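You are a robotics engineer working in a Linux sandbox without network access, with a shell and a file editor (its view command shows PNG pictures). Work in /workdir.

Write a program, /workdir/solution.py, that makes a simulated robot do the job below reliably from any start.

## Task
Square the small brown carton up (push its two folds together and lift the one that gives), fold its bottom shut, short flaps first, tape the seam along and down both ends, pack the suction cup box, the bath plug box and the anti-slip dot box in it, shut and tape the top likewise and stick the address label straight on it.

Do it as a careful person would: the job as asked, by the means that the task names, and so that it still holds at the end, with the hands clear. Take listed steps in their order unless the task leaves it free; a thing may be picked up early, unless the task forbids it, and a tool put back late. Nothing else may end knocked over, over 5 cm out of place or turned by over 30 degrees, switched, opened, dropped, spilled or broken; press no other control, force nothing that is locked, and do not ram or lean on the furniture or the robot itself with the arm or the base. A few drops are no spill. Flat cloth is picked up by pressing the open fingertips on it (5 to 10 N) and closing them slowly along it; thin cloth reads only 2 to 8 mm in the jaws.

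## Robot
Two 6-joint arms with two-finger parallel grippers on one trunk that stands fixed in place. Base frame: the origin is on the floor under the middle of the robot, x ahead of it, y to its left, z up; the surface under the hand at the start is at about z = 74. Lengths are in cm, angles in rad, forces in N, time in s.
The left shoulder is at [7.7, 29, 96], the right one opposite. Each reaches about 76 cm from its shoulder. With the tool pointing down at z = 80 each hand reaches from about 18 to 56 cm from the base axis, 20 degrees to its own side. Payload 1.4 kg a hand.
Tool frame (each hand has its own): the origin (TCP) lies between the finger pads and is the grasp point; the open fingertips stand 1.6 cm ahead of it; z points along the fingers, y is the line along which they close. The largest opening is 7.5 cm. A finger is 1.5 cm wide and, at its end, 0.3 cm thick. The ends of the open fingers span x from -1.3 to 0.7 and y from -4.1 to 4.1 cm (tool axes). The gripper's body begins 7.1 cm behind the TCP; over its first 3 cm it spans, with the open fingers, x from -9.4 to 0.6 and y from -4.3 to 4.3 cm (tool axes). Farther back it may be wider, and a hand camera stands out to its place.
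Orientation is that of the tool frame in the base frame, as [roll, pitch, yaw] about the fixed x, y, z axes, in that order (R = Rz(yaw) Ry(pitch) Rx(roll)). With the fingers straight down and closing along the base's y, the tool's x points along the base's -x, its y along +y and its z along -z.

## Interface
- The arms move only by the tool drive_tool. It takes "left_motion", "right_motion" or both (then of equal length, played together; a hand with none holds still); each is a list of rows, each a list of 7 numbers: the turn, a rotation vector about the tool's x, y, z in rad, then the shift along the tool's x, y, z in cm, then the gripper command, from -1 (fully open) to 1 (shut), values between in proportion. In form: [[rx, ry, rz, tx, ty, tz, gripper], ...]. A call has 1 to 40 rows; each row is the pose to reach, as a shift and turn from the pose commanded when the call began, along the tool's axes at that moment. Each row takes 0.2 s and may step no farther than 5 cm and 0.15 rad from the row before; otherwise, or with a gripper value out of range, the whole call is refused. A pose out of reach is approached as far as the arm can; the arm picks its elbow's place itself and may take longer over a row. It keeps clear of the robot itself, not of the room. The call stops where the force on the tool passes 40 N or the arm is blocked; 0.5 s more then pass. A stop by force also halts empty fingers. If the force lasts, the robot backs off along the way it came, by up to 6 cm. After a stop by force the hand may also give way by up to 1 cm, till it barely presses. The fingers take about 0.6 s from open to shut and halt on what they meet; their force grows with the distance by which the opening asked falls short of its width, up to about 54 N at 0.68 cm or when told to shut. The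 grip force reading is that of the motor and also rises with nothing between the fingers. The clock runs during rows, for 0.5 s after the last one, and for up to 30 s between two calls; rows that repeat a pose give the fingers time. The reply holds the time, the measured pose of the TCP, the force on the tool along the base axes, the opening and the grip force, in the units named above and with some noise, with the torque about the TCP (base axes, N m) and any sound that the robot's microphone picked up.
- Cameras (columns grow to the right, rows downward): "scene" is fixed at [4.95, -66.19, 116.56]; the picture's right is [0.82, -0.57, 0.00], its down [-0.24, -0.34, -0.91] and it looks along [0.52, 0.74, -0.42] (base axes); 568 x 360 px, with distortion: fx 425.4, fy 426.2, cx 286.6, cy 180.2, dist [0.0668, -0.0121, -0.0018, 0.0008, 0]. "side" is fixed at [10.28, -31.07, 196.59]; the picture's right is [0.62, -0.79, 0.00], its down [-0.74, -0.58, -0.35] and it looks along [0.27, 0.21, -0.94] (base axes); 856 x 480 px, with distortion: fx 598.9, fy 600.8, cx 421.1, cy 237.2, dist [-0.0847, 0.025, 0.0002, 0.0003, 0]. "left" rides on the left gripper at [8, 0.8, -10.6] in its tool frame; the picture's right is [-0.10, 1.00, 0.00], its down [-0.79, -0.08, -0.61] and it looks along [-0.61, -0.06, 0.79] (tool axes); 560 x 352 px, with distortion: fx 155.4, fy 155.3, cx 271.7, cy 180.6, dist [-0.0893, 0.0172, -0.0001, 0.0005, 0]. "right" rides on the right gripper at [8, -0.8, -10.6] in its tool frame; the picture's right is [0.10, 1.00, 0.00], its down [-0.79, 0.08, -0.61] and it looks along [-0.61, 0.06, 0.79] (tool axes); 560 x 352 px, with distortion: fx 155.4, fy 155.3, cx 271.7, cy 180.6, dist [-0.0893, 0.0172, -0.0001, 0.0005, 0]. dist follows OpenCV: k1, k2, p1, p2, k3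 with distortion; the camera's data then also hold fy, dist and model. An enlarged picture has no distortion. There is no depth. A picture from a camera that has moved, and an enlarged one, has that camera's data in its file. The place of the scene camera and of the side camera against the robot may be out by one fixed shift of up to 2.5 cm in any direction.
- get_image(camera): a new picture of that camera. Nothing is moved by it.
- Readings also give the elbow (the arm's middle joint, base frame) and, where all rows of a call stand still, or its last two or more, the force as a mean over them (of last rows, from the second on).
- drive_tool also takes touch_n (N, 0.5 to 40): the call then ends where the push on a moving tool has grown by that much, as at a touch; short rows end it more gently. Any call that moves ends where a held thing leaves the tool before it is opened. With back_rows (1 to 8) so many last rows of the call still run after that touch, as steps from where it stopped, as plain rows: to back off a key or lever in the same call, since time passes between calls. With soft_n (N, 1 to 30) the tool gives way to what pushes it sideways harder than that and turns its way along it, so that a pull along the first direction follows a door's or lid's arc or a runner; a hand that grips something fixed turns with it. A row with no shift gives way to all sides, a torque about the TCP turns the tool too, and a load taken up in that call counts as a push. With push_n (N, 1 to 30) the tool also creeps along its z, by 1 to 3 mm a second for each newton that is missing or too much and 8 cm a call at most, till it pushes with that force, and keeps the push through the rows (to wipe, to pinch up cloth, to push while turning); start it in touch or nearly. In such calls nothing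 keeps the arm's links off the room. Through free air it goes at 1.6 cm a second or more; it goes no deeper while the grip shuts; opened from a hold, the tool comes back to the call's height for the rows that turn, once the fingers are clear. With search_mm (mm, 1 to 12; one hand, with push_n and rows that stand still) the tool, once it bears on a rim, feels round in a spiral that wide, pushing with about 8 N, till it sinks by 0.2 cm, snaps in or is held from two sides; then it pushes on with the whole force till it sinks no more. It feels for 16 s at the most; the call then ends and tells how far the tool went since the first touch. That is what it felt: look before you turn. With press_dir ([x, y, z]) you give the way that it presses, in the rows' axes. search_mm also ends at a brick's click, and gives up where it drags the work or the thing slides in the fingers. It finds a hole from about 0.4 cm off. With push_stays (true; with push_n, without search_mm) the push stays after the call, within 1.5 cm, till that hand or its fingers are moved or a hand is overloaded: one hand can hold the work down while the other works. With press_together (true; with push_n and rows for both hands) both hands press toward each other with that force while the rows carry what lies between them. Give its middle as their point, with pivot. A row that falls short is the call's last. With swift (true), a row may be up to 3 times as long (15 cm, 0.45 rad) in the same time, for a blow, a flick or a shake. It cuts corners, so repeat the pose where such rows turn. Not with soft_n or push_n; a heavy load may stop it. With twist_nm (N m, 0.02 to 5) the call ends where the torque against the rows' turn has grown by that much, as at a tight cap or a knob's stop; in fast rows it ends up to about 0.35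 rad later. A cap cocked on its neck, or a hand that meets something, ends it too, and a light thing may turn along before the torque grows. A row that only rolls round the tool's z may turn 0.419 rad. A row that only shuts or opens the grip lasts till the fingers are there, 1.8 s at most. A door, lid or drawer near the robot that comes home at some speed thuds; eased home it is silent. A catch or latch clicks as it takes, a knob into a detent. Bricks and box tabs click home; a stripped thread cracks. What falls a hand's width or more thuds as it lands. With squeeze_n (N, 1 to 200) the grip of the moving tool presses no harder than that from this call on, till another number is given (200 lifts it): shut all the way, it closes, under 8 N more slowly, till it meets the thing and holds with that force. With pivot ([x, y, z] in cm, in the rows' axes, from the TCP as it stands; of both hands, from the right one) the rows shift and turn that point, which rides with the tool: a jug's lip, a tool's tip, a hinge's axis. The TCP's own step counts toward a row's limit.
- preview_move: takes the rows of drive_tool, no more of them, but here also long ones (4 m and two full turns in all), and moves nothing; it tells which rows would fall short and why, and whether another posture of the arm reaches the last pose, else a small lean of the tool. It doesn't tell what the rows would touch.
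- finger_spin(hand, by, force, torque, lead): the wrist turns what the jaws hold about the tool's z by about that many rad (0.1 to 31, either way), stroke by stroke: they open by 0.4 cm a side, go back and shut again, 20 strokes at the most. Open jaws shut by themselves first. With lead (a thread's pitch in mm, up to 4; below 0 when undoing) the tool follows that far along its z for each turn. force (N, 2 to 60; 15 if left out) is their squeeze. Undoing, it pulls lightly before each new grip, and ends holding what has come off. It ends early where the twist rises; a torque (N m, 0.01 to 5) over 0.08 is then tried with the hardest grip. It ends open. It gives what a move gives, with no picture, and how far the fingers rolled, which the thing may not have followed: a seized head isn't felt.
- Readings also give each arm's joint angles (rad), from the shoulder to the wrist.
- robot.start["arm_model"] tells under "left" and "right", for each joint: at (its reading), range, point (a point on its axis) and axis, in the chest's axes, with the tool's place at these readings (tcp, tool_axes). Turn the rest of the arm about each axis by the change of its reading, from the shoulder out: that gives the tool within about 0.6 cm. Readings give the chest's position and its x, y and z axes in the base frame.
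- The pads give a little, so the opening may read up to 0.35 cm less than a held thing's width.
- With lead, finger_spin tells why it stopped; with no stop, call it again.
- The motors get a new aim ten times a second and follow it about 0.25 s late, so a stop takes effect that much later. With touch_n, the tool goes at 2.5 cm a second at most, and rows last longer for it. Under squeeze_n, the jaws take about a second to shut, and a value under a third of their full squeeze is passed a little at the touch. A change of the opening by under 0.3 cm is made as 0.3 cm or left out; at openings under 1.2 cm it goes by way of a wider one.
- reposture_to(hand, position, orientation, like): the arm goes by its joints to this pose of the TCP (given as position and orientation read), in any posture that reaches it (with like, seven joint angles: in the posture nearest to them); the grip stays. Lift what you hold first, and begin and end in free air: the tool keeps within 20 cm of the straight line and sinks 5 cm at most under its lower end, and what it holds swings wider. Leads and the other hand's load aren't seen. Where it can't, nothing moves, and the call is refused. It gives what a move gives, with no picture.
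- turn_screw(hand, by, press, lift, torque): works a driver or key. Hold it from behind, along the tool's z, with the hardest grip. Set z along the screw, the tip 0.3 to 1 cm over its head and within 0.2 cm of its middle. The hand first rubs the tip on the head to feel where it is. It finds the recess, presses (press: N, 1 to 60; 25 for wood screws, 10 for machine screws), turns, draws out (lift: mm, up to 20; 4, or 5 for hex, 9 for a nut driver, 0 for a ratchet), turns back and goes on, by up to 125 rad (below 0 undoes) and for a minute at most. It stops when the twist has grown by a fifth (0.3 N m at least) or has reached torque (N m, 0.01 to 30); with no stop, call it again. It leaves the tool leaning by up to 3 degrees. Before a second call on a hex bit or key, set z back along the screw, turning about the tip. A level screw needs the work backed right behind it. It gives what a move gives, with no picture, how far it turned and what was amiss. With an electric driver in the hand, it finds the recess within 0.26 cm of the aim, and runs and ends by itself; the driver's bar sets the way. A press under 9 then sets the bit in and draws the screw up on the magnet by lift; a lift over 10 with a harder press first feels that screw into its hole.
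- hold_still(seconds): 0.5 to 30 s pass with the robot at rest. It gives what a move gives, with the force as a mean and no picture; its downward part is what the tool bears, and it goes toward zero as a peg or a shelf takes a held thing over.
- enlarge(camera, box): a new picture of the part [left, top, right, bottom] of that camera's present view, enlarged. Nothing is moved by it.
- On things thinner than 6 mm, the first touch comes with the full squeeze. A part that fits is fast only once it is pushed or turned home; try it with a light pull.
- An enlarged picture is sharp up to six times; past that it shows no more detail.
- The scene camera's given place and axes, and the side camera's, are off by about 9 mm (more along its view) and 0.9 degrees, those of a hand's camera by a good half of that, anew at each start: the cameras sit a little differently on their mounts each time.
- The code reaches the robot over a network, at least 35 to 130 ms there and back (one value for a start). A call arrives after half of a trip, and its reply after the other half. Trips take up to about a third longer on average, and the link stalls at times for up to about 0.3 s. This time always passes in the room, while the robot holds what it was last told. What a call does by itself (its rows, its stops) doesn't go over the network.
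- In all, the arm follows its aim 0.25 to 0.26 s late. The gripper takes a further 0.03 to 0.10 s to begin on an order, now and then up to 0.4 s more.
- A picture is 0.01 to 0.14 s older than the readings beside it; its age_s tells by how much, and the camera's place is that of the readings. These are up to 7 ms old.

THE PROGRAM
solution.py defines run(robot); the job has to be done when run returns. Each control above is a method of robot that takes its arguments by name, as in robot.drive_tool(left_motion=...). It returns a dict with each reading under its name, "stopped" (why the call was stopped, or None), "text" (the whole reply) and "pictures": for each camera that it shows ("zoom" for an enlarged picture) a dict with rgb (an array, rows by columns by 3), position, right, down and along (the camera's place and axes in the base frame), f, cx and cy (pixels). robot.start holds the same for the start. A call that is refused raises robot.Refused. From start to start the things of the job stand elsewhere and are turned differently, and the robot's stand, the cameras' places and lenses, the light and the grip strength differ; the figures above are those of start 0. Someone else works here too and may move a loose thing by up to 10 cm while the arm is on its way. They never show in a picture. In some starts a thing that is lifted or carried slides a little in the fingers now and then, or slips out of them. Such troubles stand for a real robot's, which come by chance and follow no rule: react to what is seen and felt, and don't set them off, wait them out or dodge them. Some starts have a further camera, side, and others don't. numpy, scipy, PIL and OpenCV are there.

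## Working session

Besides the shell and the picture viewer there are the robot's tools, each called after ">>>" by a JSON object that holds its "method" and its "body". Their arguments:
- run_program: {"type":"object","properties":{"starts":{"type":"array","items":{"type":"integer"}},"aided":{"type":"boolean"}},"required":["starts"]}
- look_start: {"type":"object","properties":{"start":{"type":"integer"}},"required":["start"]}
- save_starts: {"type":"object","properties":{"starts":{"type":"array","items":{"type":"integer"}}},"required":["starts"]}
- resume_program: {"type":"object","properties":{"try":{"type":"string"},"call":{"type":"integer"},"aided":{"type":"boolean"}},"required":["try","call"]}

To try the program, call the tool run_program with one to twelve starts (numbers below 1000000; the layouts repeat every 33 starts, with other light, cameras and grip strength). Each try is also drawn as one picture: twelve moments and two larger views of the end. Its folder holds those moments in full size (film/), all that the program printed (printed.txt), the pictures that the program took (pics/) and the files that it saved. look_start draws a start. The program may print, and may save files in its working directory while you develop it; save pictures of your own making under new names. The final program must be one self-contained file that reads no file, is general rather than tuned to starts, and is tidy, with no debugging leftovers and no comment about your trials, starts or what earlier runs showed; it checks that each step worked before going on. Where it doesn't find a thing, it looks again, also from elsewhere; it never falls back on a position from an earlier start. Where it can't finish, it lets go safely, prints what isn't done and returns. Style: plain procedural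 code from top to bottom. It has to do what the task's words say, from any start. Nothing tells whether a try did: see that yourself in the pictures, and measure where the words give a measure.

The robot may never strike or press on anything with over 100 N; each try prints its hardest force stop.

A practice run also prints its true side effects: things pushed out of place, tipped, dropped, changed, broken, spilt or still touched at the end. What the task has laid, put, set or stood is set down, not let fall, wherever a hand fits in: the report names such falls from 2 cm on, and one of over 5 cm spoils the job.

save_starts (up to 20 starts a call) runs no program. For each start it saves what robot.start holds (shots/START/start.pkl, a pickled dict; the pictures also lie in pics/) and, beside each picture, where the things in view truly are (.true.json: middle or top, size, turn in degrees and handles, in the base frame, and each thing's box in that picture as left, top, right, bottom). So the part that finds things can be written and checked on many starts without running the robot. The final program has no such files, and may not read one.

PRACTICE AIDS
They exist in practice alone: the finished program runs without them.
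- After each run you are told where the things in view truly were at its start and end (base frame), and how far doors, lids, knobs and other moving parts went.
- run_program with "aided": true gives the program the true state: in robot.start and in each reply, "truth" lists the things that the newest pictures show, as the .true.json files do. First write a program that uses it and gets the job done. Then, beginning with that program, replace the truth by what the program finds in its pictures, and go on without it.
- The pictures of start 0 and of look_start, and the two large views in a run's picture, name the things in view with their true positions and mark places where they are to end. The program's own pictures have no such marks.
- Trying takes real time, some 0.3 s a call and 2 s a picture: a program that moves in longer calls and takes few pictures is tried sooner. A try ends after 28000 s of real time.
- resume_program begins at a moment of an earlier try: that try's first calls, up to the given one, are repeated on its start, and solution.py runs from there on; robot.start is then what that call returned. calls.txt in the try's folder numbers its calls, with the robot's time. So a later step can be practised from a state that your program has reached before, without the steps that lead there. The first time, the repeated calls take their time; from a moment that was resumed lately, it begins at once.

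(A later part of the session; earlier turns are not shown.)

```bash
cd /workdir && cat src/40_fold.py src/50_turn.py
```

```text
# ---------------------------------------------------------------- folding the flaps

PUSH_RADIUS = 6.2  # a fingertip bears on a flap this far from its hinge
PALM_REACH, PALM_HEIGHT = 4.8, 4.6  # how far in and how high a fingertip holds a half folded long flap


def on_flap(C, theta, side, angle, along=0.0, off=0.3):
    """A point on a flap's outer face and the way to push it shut."""
    hinge, axis, out, normal, _ = flap(side, theta, angle)
    radius = np.interp(angle, (40, 90, 130), (PUSH_RADIUS, 5.0, 5.9))
    return at(C, hinge + out * radius + normal * off + axis * along), -C[:3, :3] @ normal


def sides_for(C, theta, sides):
    """Which hand takes which of two opposite flaps."""
    return dict(zip(HANDS, sorted(sides, key=lambda side: -at(C, wall(side, theta)[0]) @ vec(0.2, 1, 0))))


def push_flaps(robot, pose, angles, force):
    """Fold two flaps toward each other; `pose` gives a hand's pose, its touching point and the way to push at an angle."""
    forces = dict.fromkeys(HANDS, force)
    for angle in angles:
        for _ in range(3):
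            wanted = {hand: pose(hand, angle) for hand in HANDS}
            share = np.interp(angle, (0, 30, 90), (0, 0.7, 1))
            move_both(robot, *[[bearing(hand, T, way * forces[hand] * share, point)] for hand, (T, point, way) in wanted.items()], cm=1.2)
            lags = {hand: (at(T, point) - at(S["pose"][hand], point)) @ way for hand, (T, point, way) in wanted.items()}
            forces = {hand: float(np.clip(forces[hand] + 2.0 * lags[hand], 2.0, 16.0)) for hand in HANDS}
            if sum(lags.values()) < 1.6:
                break
    return sum(lags.values()) / 2


def short_flap_pose(C, theta, side, hold, angle, off=0.3):
    """The open hand folds a short flap with its inner finger; the outer one ends outside the wall."""
    along, sign, splay, lean_high, lean_low = hold
    point, way = on_flap(C, theta, side, angle, along, off)
    _, axis, normal, _, _ = wall(side, theta)
    axis, normal = C[:3, :3] @ axis, C[:3, :3] @ normal
    lean = np.interp(angle, (45, 120), (lean_high, lean_low))
    z = -UP * cos(lean) - sign * axis * sin(lean) - normal * sin(splay)
    T = tool(point, z, cross(normal, z) * np.sign(cross(normal, z) @ axis) * sign)
    finger = vec(0, -3.9 * np.sign(T[:3, 1] @ normal), 1.6)
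    return tip_at(point, T[:3, :3], finger), finger, way


def plan_short_flaps(C, theta):
    """The hold of each hand with the most room to spare, and that room."""
    who, far, best = sides_for(C, theta, (LEFT, RIGHT)), room("carton"), (-9.0, None)
    angles = (0, 45, 90, 130)
    near = [packed(carton_blocks(C, theta, (0, 0, a, a))) for a in angles]
    for along in (-3.5, 3.5):
        found = {}
        for hand, side in who.items():
            options = []
            for sign in (1, -1):
                for splay in (0, 12):
                    def spare(lean, keys):
                        return min(margin(hand, short_flap_pose(C, theta, side, (along, sign, splay, lean, lean), angles[k], 2.5 if k == 0 else 0.8)[0],
                                          far, near[k], 7.5, FINGERS) for k in keys)
                    high = max((min(spare(lean, (0, 1)), 1.5) - abs(lean) / 100, lean) for lean in range(-40, 41, 10))
                    low = max((min(spare(lean, (2, 3)), 1.5) - abs(lean) / 100, lean) for lean in range(-20, 21, 5))
                    options.append((min(high[0], low[0]) - splay / 100, (along, sign, splay, high[1], low[1])))
            found[hand] = max(options)
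        worth = min(worth for worth, _ in found.values())
        if worth > best[0]:
            best = worth, {hand: hold for hand, (_, hold) in found.items()}
    return best


def fold_short_flaps(robot):
    """Fold both short flaps in and squeeze each against its wall, so that they stay down."""
    who = sides_for(*carton(), (LEFT, RIGHT))
    worth, holds = plan_short_flaps(*carton())
    log("! short", worth, holds)  #DEV

    def pose(hand, angle, off=0.3):
        return short_flap_pose(*carton(), who[hand], holds[hand], angle, off)

    travel_both(robot, {hand: pose(hand, 0, 2.5)[0] for hand in HANDS}, dict.fromkeys(HANDS, OPEN))
    if not still_there(robot, "carton"):
        raise Failed("the carton was moved")
    push_flaps(robot, pose, (15, 30, 45, 60, 75, 90, 110, 130), 6.0)
    pressed = {hand: bearing(hand, pose(hand, 130)[0], -UP * 3) for hand in HANDS}
    drive(robot, {hand: line(S["aim"][hand], pressed[hand], least=8) for hand in HANDS}, dict.fromkeys(HANDS, gap_command(1.2)))
    wait(robot, 4)
    state(robot, "pinched"); carton_state(robot); snap(robot, "pinched", size=28)  #DEV
    drive(robot, {hand: [pose(hand, 130)[0]] * 3 for hand in HANDS}, dict.fromkeys(HANDS, OPEN))
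    move_both(robot, *[[pose(hand, angle)[0] for angle in (110, 90, 70, 50)] for hand in HANDS], cm=1.5)
    numbers_of("carton")[6:] = 95


def palm_pose(C, theta, side, hold, inward, height):
    """The open hand leans away from a flap: its upper fingertip folds the flap, its lower one comes to rest on the wall."""
    sign, splay, lean = hold
    hinge, axis, _, normal, _ = flap(side, theta, 0)
    axis, normal = C[:3, :3] @ axis, C[:3, :3] @ normal
    y = sign * (normal * cos(splay) - UP * sin(splay))
    z = -(UP * cos(splay) + normal * sin(splay)) * cos(lean) + axis * sin(lean)
    finger = vec(0, -sign * (palm_gap(splay) + 0.3) / 2, 1.6)
    return tool(at(C, hinge) + normal * (CARD / 2 + 0.2 - inward) + UP * height, z, cross(y, z), finger), finger, normal


def palm_gap(splay):
    return min(7.5, PALM_REACH / cos(splay) - 0.3)


def plan_long_flaps(C, theta):
    """The hold of each hand with the most room to spare, and that room."""
    who, far = sides_for(C, theta, (FAR, NEAR)), room("carton")
    stages = ((-2.5, PALM_HEIGHT, 0), (PALM_REACH, PALM_HEIGHT, 45), (PALM_REACH, 0, 90))
    near = [packed(carton_blocks(C, theta, (a, a, 90, 90))) for _, _, a in stages]
    found = {}
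    for hand, side in who.items():
        options = []
        for hold in [(sign, splay, lean) for sign in (1, -1) for splay in (30, 35, 40, 45, 50) for lean in range(-60, 61, 10)]:
            spare = min(margin(hand, palm_pose(C, theta, side, hold, inward, height)[0], far, blocks, palm_gap(hold[1]), TIPS)
                        for (inward, height, _), blocks in zip(stages, near))
            if spare > -1:
                T, finger, _ = palm_pose(C, theta, side, hold, PALM_REACH, 0)
                spare = min(spare, margin(hand, bearing(hand, T, -UP * 10, finger), far, None, 7.5) - 0.5)
            options.append((min(spare, 1.5) - abs(hold[2]) / 150 + (hold[1] - 50) / 30, hold))
        found[hand] = max(options)
    return min(worth for worth, _ in found.values()), {hand: hold for hand, (_, hold) in found.items()}


def fold_long_flaps(robot):
    """Crease both long flaps shut; they spring half open again."""
    who = sides_for(*carton(), (FAR, NEAR))
    worth, holds = plan_long_flaps(*carton())
    log("! long", worth, holds)  #DEV

    def pose(hand, inward, height):
        return palm_pose(*carton(), who[hand], holds[hand], inward, height)

    def push(inward, height, squeeze, down):
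        goals = {hand: pose(hand, inward, height) for hand in HANDS}
        move_both(robot, *[[bearing(hand, T, -normal * squeeze - UP * down, finger)] for hand, (T, finger, normal) in goals.items()], cm=1.0)
        lags = [at(S["pose"][hand], finger) - at(T, finger) for hand, (T, finger, _) in goals.items()]
        log("      push", inward, height, squeeze, *[e.round(1) for e in lags]); carton_state(robot)  #DEV
        return sum(lag @ normal for lag, (_, _, normal) in zip(lags, goals.values()))

    travel_both(robot, {hand: pose(hand, -2.5, PALM_HEIGHT)[0] for hand in HANDS}, {hand: gap_command(palm_gap(holds[hand][1])) for hand in HANDS})
    if not still_there(robot, "carton"):
        raise Failed("the carton was moved")
    push(-0.3, PALM_HEIGHT + 0.4, 0, 0)
    push(2, PALM_HEIGHT, 6, 0)
    for squeeze in (8, 10, 12, 14):
        if push(PALM_REACH, PALM_HEIGHT - 0.2, squeeze, 2.5) < 1.2:
            break
    push(PALM_REACH, 2.5, 4, 7)
    push(PALM_REACH, 0, 2, 10)
    wait(robot, 3)
    state(robot, "shut"); snap(robot, "shut", size=28)  #DEV
    move_both(robot, *[[pose(hand, *step)[0] for step in ((PALM_REACH - 0.5, 0), (3.5, 4), (0, 6))] for hand in HANDS], cm=1.0)
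    numbers_of("carton")[4:6] = 48
# ---------------------------------------------------------------- turning the carton
# A way for the carton: the axis of its own that it is tipped about, by how much, and the x, y and turn that it gets.

PROPPED = 54  # tipped so far, the carton leans on the left fingers by its own weight


def carried(way, t):
    """Where the carton is at the share t of a way."""
    (axis, tilt, x, y, yaw), numbers = way, numbers_of("carton")
    R = turn(UP, np.interp(t, (0.1, 0.85), (numbers[2], yaw))) @ S["posture"] @ turn(axis, np.interp(t, (0.05, 0.9), (0, tilt)))
    place = numbers[:2] + (vec(x, y) - numbers[:2]) * np.interp(t, (0.05, 0.75), (0, 1))
    return resting(R, place, numbers[3], np.interp(t, (0, 0.15, 0.9, 1), (0, 1.8, 1.8, -0.2) if tilt else (0, 0.4, 0.4, 0)))


def carton_clearance(C, theta, others):
    """How far the carton's outline stays from other things."""
    corners = at(C, carton_corners(theta))
    points = np.array([corners[i] + (corners[j] - corners[i]) * t for i, j in EDGES for t in np.linspace(0, 1, 9)])
    return distances(np.column_stack([points, np.zeros(len(points))]), others).min()


def flap_grip(C, theta, grip, bend, bent=True, back=0.0):
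    """Tool pose that pinches a flap which is bent outward by `bend`, or is about to be."""
    side, along, slant, sign = grip
    hinge, axis, out, normal, _ = flap(side, theta, -bend)
    z = axis * sin(slant) - out * cos(slant)
    return C @ tool(hinge + axis * along + (out if bent else UP) * 5.8 - z * back, z, cross(sign * normal, z))


def plan_pinch(ways, sides, bends):
    """The worth, hand, grip, bend and way of the best way to carry the carton by a flap; ways come with a liking each."""
    (C, theta), far, others, best = carton(), room("carton"), room("carton", "table"), (-9.0,)
    near = {side: carton_blocks(np.eye(4), theta, without=side) for side in sides}
    stops = [(way, min(2.0, min(carton_clearance(B, theta, others) for B in frames)), liking, frames) for way, liking in ways
             for frames in [[carried(way, t) for t in (1, 0.9, 0.7, 0.45, 0.25)]]]

    def spare(hand, B, grip, gap, *bending):
        return margin(hand, flap_grip(B, theta, grip, *bending), far, packed([(B @ T, half) for T, half, _ in near[grip[0]]]), gap, 0)

    for hand in HANDS:
        for grip in [(side, along, slant, sign) for side in sides for along in (0, -3.5, 3.5) for slant in (0, -15, 15, -30, 30) for sign in (1, -1)]:
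            for bend in bends:
                worth = min(2.0, spare(hand, C, grip, 6.0, bend, False), spare(hand, C, grip, 6.0, bend, False, 4) + 0.5, spare(hand, C, grip, 0.4, bend))
                if worth > 0.6:
                    break
            for way, clearance, liking, frames in stops:
                least, bonus = min(worth, clearance), liking - bend / 40 - abs(grip[2]) / 100
                for B in frames:
                    if least >= 0.3 and least + bonus > best[0]:
                        least = min(least, spare(hand, B, grip, 0.4, 0))
                if least >= 0.3 and least + bonus > best[0]:
                    best = least + bonus, hand, grip, bend, way
    return best


def carry_by_flap(robot, plan):
    """Take the carton by a flap and stand it where the plan says."""
    if len(plan) == 1:
        raise Failed("no flap to carry the carton by is in reach")
    _, hand, grip, bend, way = plan
    log("! pinch", plan)  #DEV
    park(robot, other(hand))
    travel(robot, hand, flap_grip(*carton(), grip, bend, False, 4), gap_command(6))
    if not still_there(robot, "carton"):
        raise Failed("the carton was moved")
    C, theta = carton()
    move(robot, hand, flap_grip(C, theta, grip, bend, False))
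    drive(robot, {hand: line(S["aim"][hand], flap_grip(C, theta, grip, bend), least=5)}, {hand: SHUT})
    state(robot, "pinched", [hand]); snap(robot, "pinched", size=30)  #DEV
    poses = [flap_grip(carried(way, t), theta, grip, bend * max(0, 1 - 4 * t)) for t in np.linspace(0.05, 1, 20)]
    move(robot, hand, *[bearing(hand, T, UP) for T in poses], cm=2, rad=0.1)
    state(robot, "set", [hand]); carton_state(robot); snap(robot, "set", size=30)  #DEV
    set_grip(robot, hand, gap_command(2.0))
    set_grip(robot, hand, gap_command(6.0))
    S["posture"], numbers_of("carton")[:3] = STANDING, way[2:]
    withdraw(robot, hand)
    look(robot, "carton")


def toppled(goal, t):
    """The carton at the share t of its way from upside down to propped at x, y and turn; at 2 it lies."""
    numbers = numbers_of("carton")
    x, y, yaw = numbers[:3] + (goal - numbers[:3]) * min(1.0, 2 * t)
    return resting(turn(UP, yaw) @ turn((0, 1, 0), np.interp(t, (0.4, 1, 2), (0, PROPPED, 90))) @ UPSIDE_DOWN, (x, y), numbers[3])


def wall_touch(hand, hold, goal, t, off=0.0):
    """The shut fingers in the middle of a hand's long wall, and the way to push."""
    C, sign = toppled(goal, t), 1 if hand == "left" else -1
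    swing, lean = np.add(hold[1], np.subtract(hold[2], hold[1]) * min(1.0, 2 * t))
    level = sign * cross(C[:3, 1], UP) * cos(swing) + C[:3, 1] * sin(swing)
    return tool(at(C, (sign * (WIDE / 2 + CARD + 0.3 + off), 0, 0)), level * cos(lean) - UP * sin(lean), hold[0] * cross(level, UP), TIP), -sign * C[:3, 0]


def letting_down(hold, goal):
    """The left hand's poses as it lowers the carton's edge and slides out from under it."""
    T, push = wall_touch("left", hold, goal, 1)
    low = shifted(T, UP * (TABLE + 1.0 - at(T, TIP)[2]))
    return low, shifted(low, -unit(push * vec(1, 1, 0)) * 7)


def plan_toppling(goals):
    """The worth, holds and goal of the best way to lay the carton down between both hands; goals come with a liking each."""
    theta, far, others, best = carton()[1], room("carton"), room("carton", "table"), (-9.0,)
    for goal, liking in sorted(goals, key=lambda pair: -pair[1]):
        near = {t: packed(carton_blocks(toppled(goal, t), theta)) for t in (0, 0.25, 0.5, 1)}
        worth, holds = min(2.0, min(carton_clearance(toppled(goal, t), theta, others) for t in (0.25, 0.5, 1, 2))), {}
        for hand in HANDS:
            def spare(hold, *stops):
                return min(margin(hand, wall_touch(hand, hold, goal, t, off)[0], far, near[t], 0.0, FINGERS) for t, off in stops)

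            options = [(-9.0, None)]
            for sign in (1, -1) if worth + liking > best[0] else ():
                firsts = sorted((min(2.0, spare((sign, aim, aim), (0, 3), (0, 0))) - abs(aim[0]) / 200, aim) for aim in product(range(-60, 61, 20), (15, 30, 45, 60)))
                for last in product((0, 20, -20, 40), (35, 42) if hand == "left" else (30, 45, 60)):
                    least = spare((sign, last, last), (0.5, 0), (1, 0), (1, 3 * (hand == "right")))
                    if hand == "left":
                        least = min([least] + [margin(hand, T, far) + 0.8 for T in letting_down((sign, last, last), goal)])
                    options += [(min(start, least, spare((sign, first, last), (0.25, 0))) - abs(last[0]) / 100, (sign, first, last)) for start, first in firsts[-3:] if least > 0]
            worth, holds[hand] = min(worth, max(options)[0]), max(options)[1]
        if worth > 0 and worth + liking > best[0]:
            best = worth + liking, holds, goal
    return best


def topple_carton(robot, plan):
    """Tip the carton over between both hands and let it down on the left fingers, so that it lies open to the right hand."""
    if len(plan) == 1:
        raise Failed("no way to turn the carton over is in reach")
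    _, holds, goal = plan
    log("! topple", plan)  #DEV

    def guide(steps, **options):
        touches = {hand: [(wall_touch(hand, holds[hand], goal, t), force) for t, force in steps] for hand in HANDS}
        move_both(robot, *[[bearing(hand, T, push * force) for (T, push), force in touches[hand]] for hand in HANDS], **options)
        state(robot, "guide %.2f" % steps[-1][0]); carton_state(robot); snap(robot, "guide", size=30)  #DEV

    travel_both(robot, {hand: wall_touch(hand, holds[hand], goal, 0, 3)[0] for hand in HANDS}, dict.fromkeys(HANDS, SHUT))
    if not still_there(robot, "carton"):
        raise Failed("the carton was moved")
    guide([(0, 0), (0, 5)], cm=1)
    guide([(t, 5) for t in np.linspace(0.05, 0.5, 10)], cm=1.5, rad=0.08)
    guide([(t, 5) for t in np.linspace(0.55, 1, 10)] + [(1, 0)], cm=1.2, rad=0.08)
    move(robot, "right", wall_touch("right", holds["right"], goal, 1, 4)[0])
    for T in letting_down(holds["left"], goal):
        move(robot, "left", T, cm=0.7)
        state(robot, "down", ["left"]); carton_state(robot); snap(robot, "down", size=30, cams=("scene", "left"))  #DEV
    numbers = numbers_of("carton")
    S["posture"], numbers[:] = LYING, (*goal, numbers[3], 0, 0, 0, 0)
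    for hand in HANDS:
        withdraw(robot, hand)
    look(robot, "carton")
```

```bash
cd /workdir && cat src/60_tape.py src/65_pack.py
```

```text
# ---------------------------------------------------------------- taping
# The gun's frame: origin in the middle of the roll, x toward the nose, z along the roll's axis (up as it lies).

ROLLER, ROLLER_RADIUS = vec(10.55, -5.86, 0), 1.15
TAPE_DOWN = 5.5  # the tape goes so far down the ends
END = LONG / 2 + CARD + ROLLER_RADIUS
RUN = ((-END - 3.5, -TAPE_DOWN, 0), (-END, ROLLER_RADIUS, 0), (-3, ROLLER_RADIUS, 0), (2, ROLLER_RADIUS, -20), (8, ROLLER_RADIUS, -48),
       (END, 0, -48), (END, -TAPE_DOWN, -48), (END + 2, -TAPE_DOWN, -25), (END + 7, -TAPE_DOWN, -18))  # the roller's places and the gun's tilt
GUN_ON_FOOT, GUN_CENTRE, GUN_WEIGHT, HANDLE_WIDE = frame(None, (0, 0, 2.9)), vec(-1.5, -1, 0), 4.5, 2.1
GUN_BALLS = np.array([(10.4, -5.6, z, 1.3) for z in (-1.4, 1.4)] + [(8, -4.3, z, 1.6) for z in (-1.2, 1.2)] + [(5.5, -3, 0, 2.7)]
                     + [(3.4 * cos(a), 3.4 * sin(a), z, 2.1) for a in range(0, 360, 45) for z in (-0.8, 0.8)]
                     + [(x, -2.8, 0, 1.8) for x in (-8, -11, -14, -17)])


def gun_frame(numbers):
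    return on_table(numbers) @ GUN_ON_FOOT


def gun_shape(numbers):
    G = gun_frame(numbers)
    roll = ring(shifted(G, UP * 0.12), 3.7, 5.35, 4.7, "tape") + ring(shifted(G, UP * 2.5), 0, 3.7, 0.1, "steel blue")
    handle = block(G @ frame(None, (-12.37, -2.7, 0)), (12.85, 1.85, 3), "steel blue")
    return roll + [handle, (*handle[:2], ""), block(G, (10, 10, 5.8)), block(G @ frame(None, (7, -3.8, 0)), (9.5, 6.5, 5.8))]


def gun_grip(way, lean, x=-8.0):
    """Tool pose on the gun's handle; the hand's camera is over the roll (way 1) or away from it (way -1)."""
    return tool((x, -2.8, -0.5), (sin(lean), 0, -cos(lean)), (way, 0, 0))


WORKING_GRIP = gun_grip(1, 10)


def gun_load(grip):
    return in_hand(GUN_BALLS, grip)


def gun_aim(G, force=(0, 0, 0)):
    """The pose to command so that the held gun stands at G and its roller pushes with a force."""
    T, roller = G @ inv(GUN_ON_FOOT) @ grip_of("right"), at(G, ROLLER)
    return bearing("right", T, vec(*force) + UP * GUN_WEIGHT, at(inv(T), roller), cross(at(G, GUN_CENTRE) - roller, UP * GUN_WEIGHT) / 100)


def gun_room(numbers, grip, far):
    """The room to spare for a grip on the lying gun."""
    T = gun_frame(numbers) @ grip
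    return min(margin("right", pose, far, None, 6.0) for pose in (T, shifted(T, -T[:3, 2] * 5), shifted(T, UP * 6)))


def take_gun(robot, grip):
    G = gun_frame(numbers_of("gun"))
    take(robot, "right", "gun", GUN_ON_FOOT @ grip, HANDLE_WIDE, 200, GUN_BALLS + (*GUN_ON_FOOT[:3, 3], 0))
    move(robot, "right", gun_aim(G), gun_aim(shifted(G, UP * 4)))


def lay_gun(robot, numbers):
    G = gun_frame(numbers)
    travel(robot, "right", gun_aim(shifted(G, UP * 4)))
    move(robot, "right", gun_aim(shifted(G, UP * 0.5)), on_table(numbers) @ grip_of("right"), cm=1.2)
    release(robot, "right", 6)
    move(robot, "right", shifted(S["aim"]["right"], -S["aim"]["right"][:3, 2] * 5))


def shift_gun(robot, places):
    """Lay the gun on the best of some places, which come with a liking each."""
    far, best = room("gun"), (-9.0,)
    for way, lean, x in product((1, -1), range(-20, 61, 10), (-8.5, -11, -14, -17)):
        grip, cost = gun_grip(way, lean, x), abs(lean - 15) / 60 - (x + 8.5) / 2
        start = min(1.2, gun_room(numbers_of("gun"), grip, far), handle_room(grip))
        for place, liking in places:
            if start > 0 and start + liking - cost > best[0]:
                spare = min(start, gun_room(place, grip, far))
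                if spare > 0 and spare + liking - cost > best[0]:
                    best = spare + liking - cost, grip, place
                    S["dev"] = way, lean, x  #DEV
    if len(best) == 1:
        raise Failed("the gun is out of reach")
    log("! shift gun", best[0], S["dev"], numbers_of("gun"), best[2])  #DEV
    take_gun(robot, best[1])
    lay_gun(robot, best[2])
    look(robot, "gun")


def handle_room(grip):
    """How far the open fingers of a grip stay from the gun's roll."""
    fingers = FINGER_BALLS.copy()
    fingers[:, 1] = (fingers[:, 1] + 3) * FINGER_SIDES
    points = at(grip, fingers[:, :3])
    return (np.maximum(np.linalg.norm(points[:, :2], axis=1) - 5.4, points[:, 2] - 2.6) - fingers[:, 3]).min()


def gun_fits(numbers, far):
    """How far the lying gun stays from other things and within the table's edges."""
    outline = np.column_stack([at(gun_frame(numbers), GUN_BALLS[:, :3]), GUN_BALLS[:, 3]])
    return min(distances(outline, far).min(), over_table(gun_frame(numbers)[:3, 3]) - 6)


def fetch_gun(robot):
    """Take the gun in the grip for taping; if it lies wrong for that, turn it on the table first."""
    look(robot, "gun")
    far, beside_it, lying = room("gun"), room("gun", "table"), numbers_of("gun")
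    if gun_room(lying, WORKING_GRIP, far) < 0.4:
        places = []
        for place in product(range(12, 64, 3), range(-66, 0, 3), range(-90, 151, 10)):
            if np.hypot(*(numbers_of("carton")[:2] - place[:2])) > 27 and over_table((*place[:2], 0)) > 7 and gun_room(place, WORKING_GRIP, far) > 0.7:
                spare = gun_fits(place, beside_it)
                places += [(vec(*place), min(spare, 3.0) / 2 - np.linalg.norm(vec(*(place - lying)[:2], wrap(place[2] - lying[2]) / 5)) / 20)] * int(spare > 1.2)
        shift_gun(robot, sorted(places, key=lambda pair: -pair[1])[:150])
    take_gun(robot, WORKING_GRIP)


def return_gun(robot):
    """Lay the gun back where it was at first."""
    look(robot, "gun")
    far, home = room("gun", "table"), S["gun's place"]
    for _ in range(3):
        off = numbers_of("gun") - home
        if np.hypot(*off[:2]) < 2.5 and abs(wrap(off[2])) < 14:
            return
        offs = [vec(*off) for off in product((0, -1, 1), (0, -1, 1), (0, -8, 8))]
        shift_gun(robot, [(home + off, min(2.0, gun_fits(home + off, far)) - np.linalg.norm(off / vec(1, 1, 8)) / 3) for off in offs])
    raise Failed("the gun is not back in its place")


def seam_frame(C):
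    """Origin in the middle of the shut flaps, x along the seam to the left, z up."""
    along = C[:3, 1] * np.sign(C[1, 1])
    return frame(turn(UP, yaw_of(along)), at(C, (0, 0, (HIGH + CARD) / 2)))


def rolling(B, along, height, tilt):
    """The gun with its roller's axis at a place in the seam's frame; tilt 0 has the nose down, more has it forward."""
    x, y = vec(sin(tilt), 0, -cos(tilt)), vec(-cos(tilt), 0, -sin(tilt))
    R = np.column_stack([x, y, cross(x, y)])
    return B @ frame(R, vec(along, 0, height) - R @ ROLLER)


def straddle(B, hold, height):
    along, lean, sign = hold
    return B @ tool((along, 0, height), (-sin(lean), 0, -cos(lean)), (sign, 0, 0), TIP)


def plan_straddle(B, near):
    """The worth and the hold of the best way for the left hand to keep both flaps shut while the tape is begun."""
    far, options = room("carton", "gun"), [(-9.0, None)]
    gun = balls("right", rolling(B, 0, ROLLER_RADIUS, 0) @ WORKING_GRIP, 2.2, gun_load(WORKING_GRIP))
    for hold in product((6, 8), range(0, 51, 10), (1, -1)):
        spare = min(margin("left", straddle(B, hold, 7), far, near, 7.5), margin("left", straddle(B, hold, 0), far, None, 3))
        if spare > 0:
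            options.append((min(spare, 1.5, between(gun, balls("left", straddle(B, hold, 0), 3)) / 2) - hold[1] / 100, hold))
    return max(options)


def taping_room(C, theta):
    """The room to spare for both hands while a seam is taped."""
    B, far, near = seam_frame(C), room("carton", "gun"), packed(carton_blocks(C, theta, [90] * 4))
    spare = min(margin("right", rolling(B, *key) @ WORKING_GRIP, far, None, 2.2, load=gun_load(WORKING_GRIP)) for key in RUN)
    return spare if spare < 0 else min(spare, plan_straddle(B, near)[0], plan_beside(B, near)[0])


def beside(B, hold, height):
    """The left hand's two fingertips on the far flap, clear of the gun's lane."""
    along, out, sign, splay, lean = hold
    return B @ tool((along, -out, height), (-sin(lean), sin(splay) * cos(lean), -cos(splay) * cos(lean)), (0, sign, 0), TIP)


def plan_beside(B, near):
    """The room to spare and the hold beside the lane that keeps farthest from the gun's run and the room."""
    far, options = room("carton", "gun"), []
    right = np.vstack([balls("right", rolling(B, *key) @ WORKING_GRIP, 2.2, gun_load(WORKING_GRIP)) for key in RUN[2:-1]])
    for hold in [(along, out, sign, splay, lean) for along in (0, 3, 6) for out in (5, 6) for sign in (1, -1) for splay in (15, 30, 45) for lean in (0, 15, 30, 45)]:
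        T = beside(B, hold, 0)
        spare = margin("left", T, far, near, 0.0)
        if spare > 0.3:
            spare = min(spare + 0.5, margin("left", beside(B, hold, 4), far, near, 0.0) + 0.5, between(right, balls("left", T, 0.0)), 2.0)
            options.append((spare - hold[1] / 3 - (hold[3] + hold[4]) / 100, spare, hold))
    return max(options, default=(0, -9, None))[1:]


def tape_seam(robot):
    """Run the gun up the right end, along the seam and down the left end, while the left hand holds the flaps shut."""
    r, B = ROLLER_RADIUS, seam_frame(carton()[0])
    hold = plan_straddle(B, packed(carton_blocks(*carton(), [90] * 4)))[1]
    log("! straddle", hold, taping_room(*carton()))  #DEV
    if hold is None:
        raise Failed("the seam is out of reach")
    travel(robot, "left", straddle(B, hold, 7), OPEN)
    if not still_there(robot, "carton"):
        raise Failed("the carton was moved")
    B = seam_frame(carton()[0])
    move(robot, "left", straddle(B, hold, 4), bearing("left", straddle(B, hold, 2.5), -UP * 8), cm=1)
    drive(robot, {"left": line(S["aim"]["left"], bearing("left", straddle(B, hold, 0), -UP * 15), least=8)}, {"left": gap_command(3)})
    state(robot, "held", ["left"])  #DEV
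    numbers_of("carton")[4:] = 90
    look(robot, "carton", free=())
    B = seam_frame(carton()[0])
    S["B"] = B  #DEV
    second_hold = plan_beside(B, packed(parts_of("carton")))[1]
    if second_hold is None:
        raise Failed("the seam is out of reach")

    def roll(*keys, cm=1.0):
        move(robot, "right", *[gun_aim(rolling(B, *key[:3]), B[:3, 0] * key[3] + UP * key[4]) for key in keys], cm=cm, rad=0.08)
        gun_state(robot, "roll")  #DEV

    travel(robot, "right", gun_aim(rolling(B, *RUN[0])))
    see_grip(robot, "right")
    checkpoint(robot, "ready%d" % S["lower flaps"])  #DEV
    roll((-END - 1, -TAPE_DOWN, 0, 0, 0))
    roll((-END, -TAPE_DOWN, 0, 7, 0))
    roll((-END, -2.5, 0, 7, 1), (-END, 0, 0, 6, 1), (0.3 * r - END, 0.7 * r, 0, 4, -3), (r - END, r, 0, 3, -7))
    roll((-3, r, 0, 2, -7))
    snap(robot, "top", at(B, (-8, 0, -3)), 14)  #DEV
    move(robot, "left", straddle(B, hold, 1), straddle(B, hold, 7))
    travel(robot, "left", beside(B, second_hold, 4), SHUT)
    move(robot, "left", beside(B, second_hold, 0), bearing("left", beside(B, second_hold, 0), -UP * 12), cm=1)
    roll((2, r, -20, 0, -7), (8, r, -48, 0, -7))
    roll((END + 0.5, r, -48, 0.5, -7))
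    move(robot, "left", bearing("left", beside(B, second_hold, 0), -UP * 15 + B[:3, 0] * 3))
    roll((END, -1.5, -48, -2, 0), (END, -2, -48, -6, -1), cm=0.7)
    roll((END, -TAPE_DOWN, -48, -6, -1), cm=0.7)
    snap(robot, "down", at(B, (8, 0, 0)), 25)  #DEV
    roll((END + 0.5, -TAPE_DOWN, -48, 0, 0))
    roll(*[(END + 0.8 + (tilt + 48) / 22, -TAPE_DOWN, tilt, 0, 0) for tilt in (-38, -28, -18)], (*RUN[-1], 0, 0))
    move(robot, "left", beside(B, second_hold, 4))
    roll((END + 7, 6, -10, 0, 0), cm=2)
# ---------------------------------------------------------------- packing
# The short flaps swing deep into the carton, so the boxes go in its middle: two side by side, the shortest on the lowest.

PACKING = {  # how far from the middle, away from the arm; how high; by how much the hand is tilted toward the arm
    "suction cup box": (-3.2, 0.0, -2), "anti-slip dot box": (3.6, 0.0, 18), "bath plug box": (3.6, 2.6, 10)}
PACKING_GRIP = (0.3, 4, 0)  # with a box held so, the hand and its camera fit between the short flaps


def box_grip(name, sign, along, lean, tilt):
    """Tool pose across a box, in the frame of its foot."""
    height = GOODS[name][1][2] - 0.2 - abs(lean) / 90
    return frame(turn((1, 0, 0), tilt), (sign * along, 0, height)) @ tool((0, 0, 0), (sign * sin(lean), 0, -cos(lean)), (sign, 0, 0))


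def box_balls(name, F):
    size = vec(*GOODS[name][1])
    points = [(x * (size[0] - size[2]) / 2, y * (size[1] - size[2]) / 2, size[2] / 2) for x in (-1, -0.5, 0, 0.5, 1) for y in (-1, 1)]
    return np.column_stack([at(F, points), np.full(len(points), size[2] * 0.6)])


def grip_room(hand, F, grip, far):
    return min(margin(hand, shifted(F @ grip, UP * up), far, None, 7.5) for up in (0, 5))


def stowing(C, hand, name, way):
    """A box's foot on its way in: over the carton, in its middle, over its place and there."""
    (across, height, tilt), out = PACKING[name], np.sign(C[:3, 0] @ (C[:3, 3] - ARM_BASE[hand]))
    raised = GOODS[name][1][1] / 2 * sin(abs(tilt))
    steps = ((0, 18.5, 0), (0, 4.8, 0), (across, 4.2 + raised, tilt), (across, height + raised + 0.3, tilt))
    return [C @ frame(turn((0, -out, 0), tilt) @ turn(UP, 90 * way), (out * x, 0, z + 1.5 * CARD - HIGH / 2)) for x, z, tilt in steps]


def plan_stowing(C):
    """The room to spare for the hand that reaches best into the carton, that hand, and the end that its camera is to face."""
    far, near, options = room("carton", *GOODS), packed(carton_blocks(C, 90)), []
    for hand, way in product(HANDS, (1, -1)):
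        poses = [F @ box_grip(name, 1, *PACKING_GRIP) for name in PACKING for F in stowing(C, hand, name, way)]
        spare = min(margin(hand, T, far) for T in poses)
        options.append((min([spare] + [margin(hand, T, far, near, 5.0, FINGERS) + 1 for T in poses if spare > 0]), hand, way))
    return max(options)


def take_box(robot, hand, name, grip):
    take(robot, hand, name, grip, GOODS[name][1][1], 12, box_balls(name, np.eye(4)))
    move(robot, hand, shifted(S["aim"][hand], UP * 4))


def free_places(name):
    """Places on the table where a box lies well clear of the other things."""
    far = room(name, "table")
    return [vec(x, y, yaw) for x, y in product(range(14, 63, 4), range(-20, 57, 4)) if over_table((x, y, 0)) > 5
            for yaw in range(0, 180, 30) if distances(box_balls(name, on_table((x, y, yaw))), far).min() > 2]


def pass_box(robot, name, places):
    """Set a box down with the left hand on the best of some places, which come with a liking each."""
    far, best = room(name, "table"), (-9.0,)
    places = sorted([(place + (0, 0, half_turn), liking) for place, liking in places for half_turn in (0, 180)], key=lambda pair: -pair[1])
    for key in product((1, -1), (0,), (0, 15, -15, 30, -30, -45, -60), (0, 15, -15)):
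        grip, cost = box_grip(name, *key), abs(key[2]) / 60 + abs(key[3]) / 15
        start = min(2.0, grip_room("left", on_table(numbers_of(name)), grip, far))
        for place, liking in places:
            if start > 0 and start + liking - cost > best[0]:
                spare = min(start, grip_room("left", on_table(place), grip, far))
                if spare > 0 and spare + liking - cost > best[0]:
                    best = spare + liking - cost, grip, place
    if len(best) == 1:
        raise Failed("the %s is out of reach" % name)
    _, grip, place = best
    log("! pass", name, best[0], numbers_of(name), place)  #DEV
    take_box(robot, "left", name, grip)
    make_way(robot, "left", on_table(place) @ grip)
    travel(robot, "left", on_table(place, 4) @ grip_of("left"))
    settle(robot, "left", on_table(place) @ grip_of("left"))
    release(robot, "left", 7.5)
    move(robot, "left", shifted(S["aim"]["left"], UP * 5))
    look(robot, name)


def clear_away(robot, zone):
    """Move the boxes out of a zone, which is a set of balls."""
    for name in GOODS:
        if name in S["things"] and between(box_balls(name, on_table(numbers_of(name))), zone) < 0:
            look(robot, name)
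            places = [place for place in free_places(name) if between(box_balls(name, on_table(place)), zone) > 1.5]
            pass_box(robot, name, [(place, -np.hypot(*(place - numbers_of(name))[:2]) / 20) for place in places])


def packing_hold(hand, name, place, far):
    """The room to spare for taking a box from a place into the carton, and the way round that gives it."""
    return max((min(2.0, grip_room(hand, on_table(place), box_grip(name, sign, *PACKING_GRIP), far)), sign) for sign in (1, -1))


def pack_box(robot, name):
    look(robot, "carton")
    make_workable(robot, [packing_room, short_flap_room, closing_room])
    look(robot, name)
    (_, hand, way), far = plan_stowing(carton()[0]), room(name, "table")
    if packing_hold(hand, name, numbers_of(name), far)[0] < 0.7:
        places = [(place, packing_hold(hand, name, place, far)[0]) for place in free_places(name)]
        pass_box(robot, name, [(place, spare) for place, spare in places if spare > 1.2])
    sign = packing_hold(hand, name, numbers_of(name), far)[1]
    park(robot, other(hand))
    take_box(robot, hand, name, box_grip(name, sign, *PACKING_GRIP))

    def pose(step):
        return stowing(carton()[0], hand, name, way)[step] @ frame(turn(UP, 90 - 90 * sign)) @ grip_of(hand)

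    travel(robot, hand, pose(0))
    look(robot, "carton", free=[other(hand)])
    see_grip(robot, hand)
    move(robot, hand, pose(0), pose(1), pose(2), cm=1.5)
    way_out = [shifted(pose(3), UP * 3), pose(1), pose(0)]
    settle(robot, hand, pose(3))
    state(robot, "in", [hand]); tr(robot, name)  #DEV
    release(robot, hand, GOODS[name][1][1] + 0.9)
    del S["things"][name]
    move(robot, hand, *way_out, cm=2)
    tr(robot, *GOODS); snap(robot, "in", cams=(hand,))  #DEV
```

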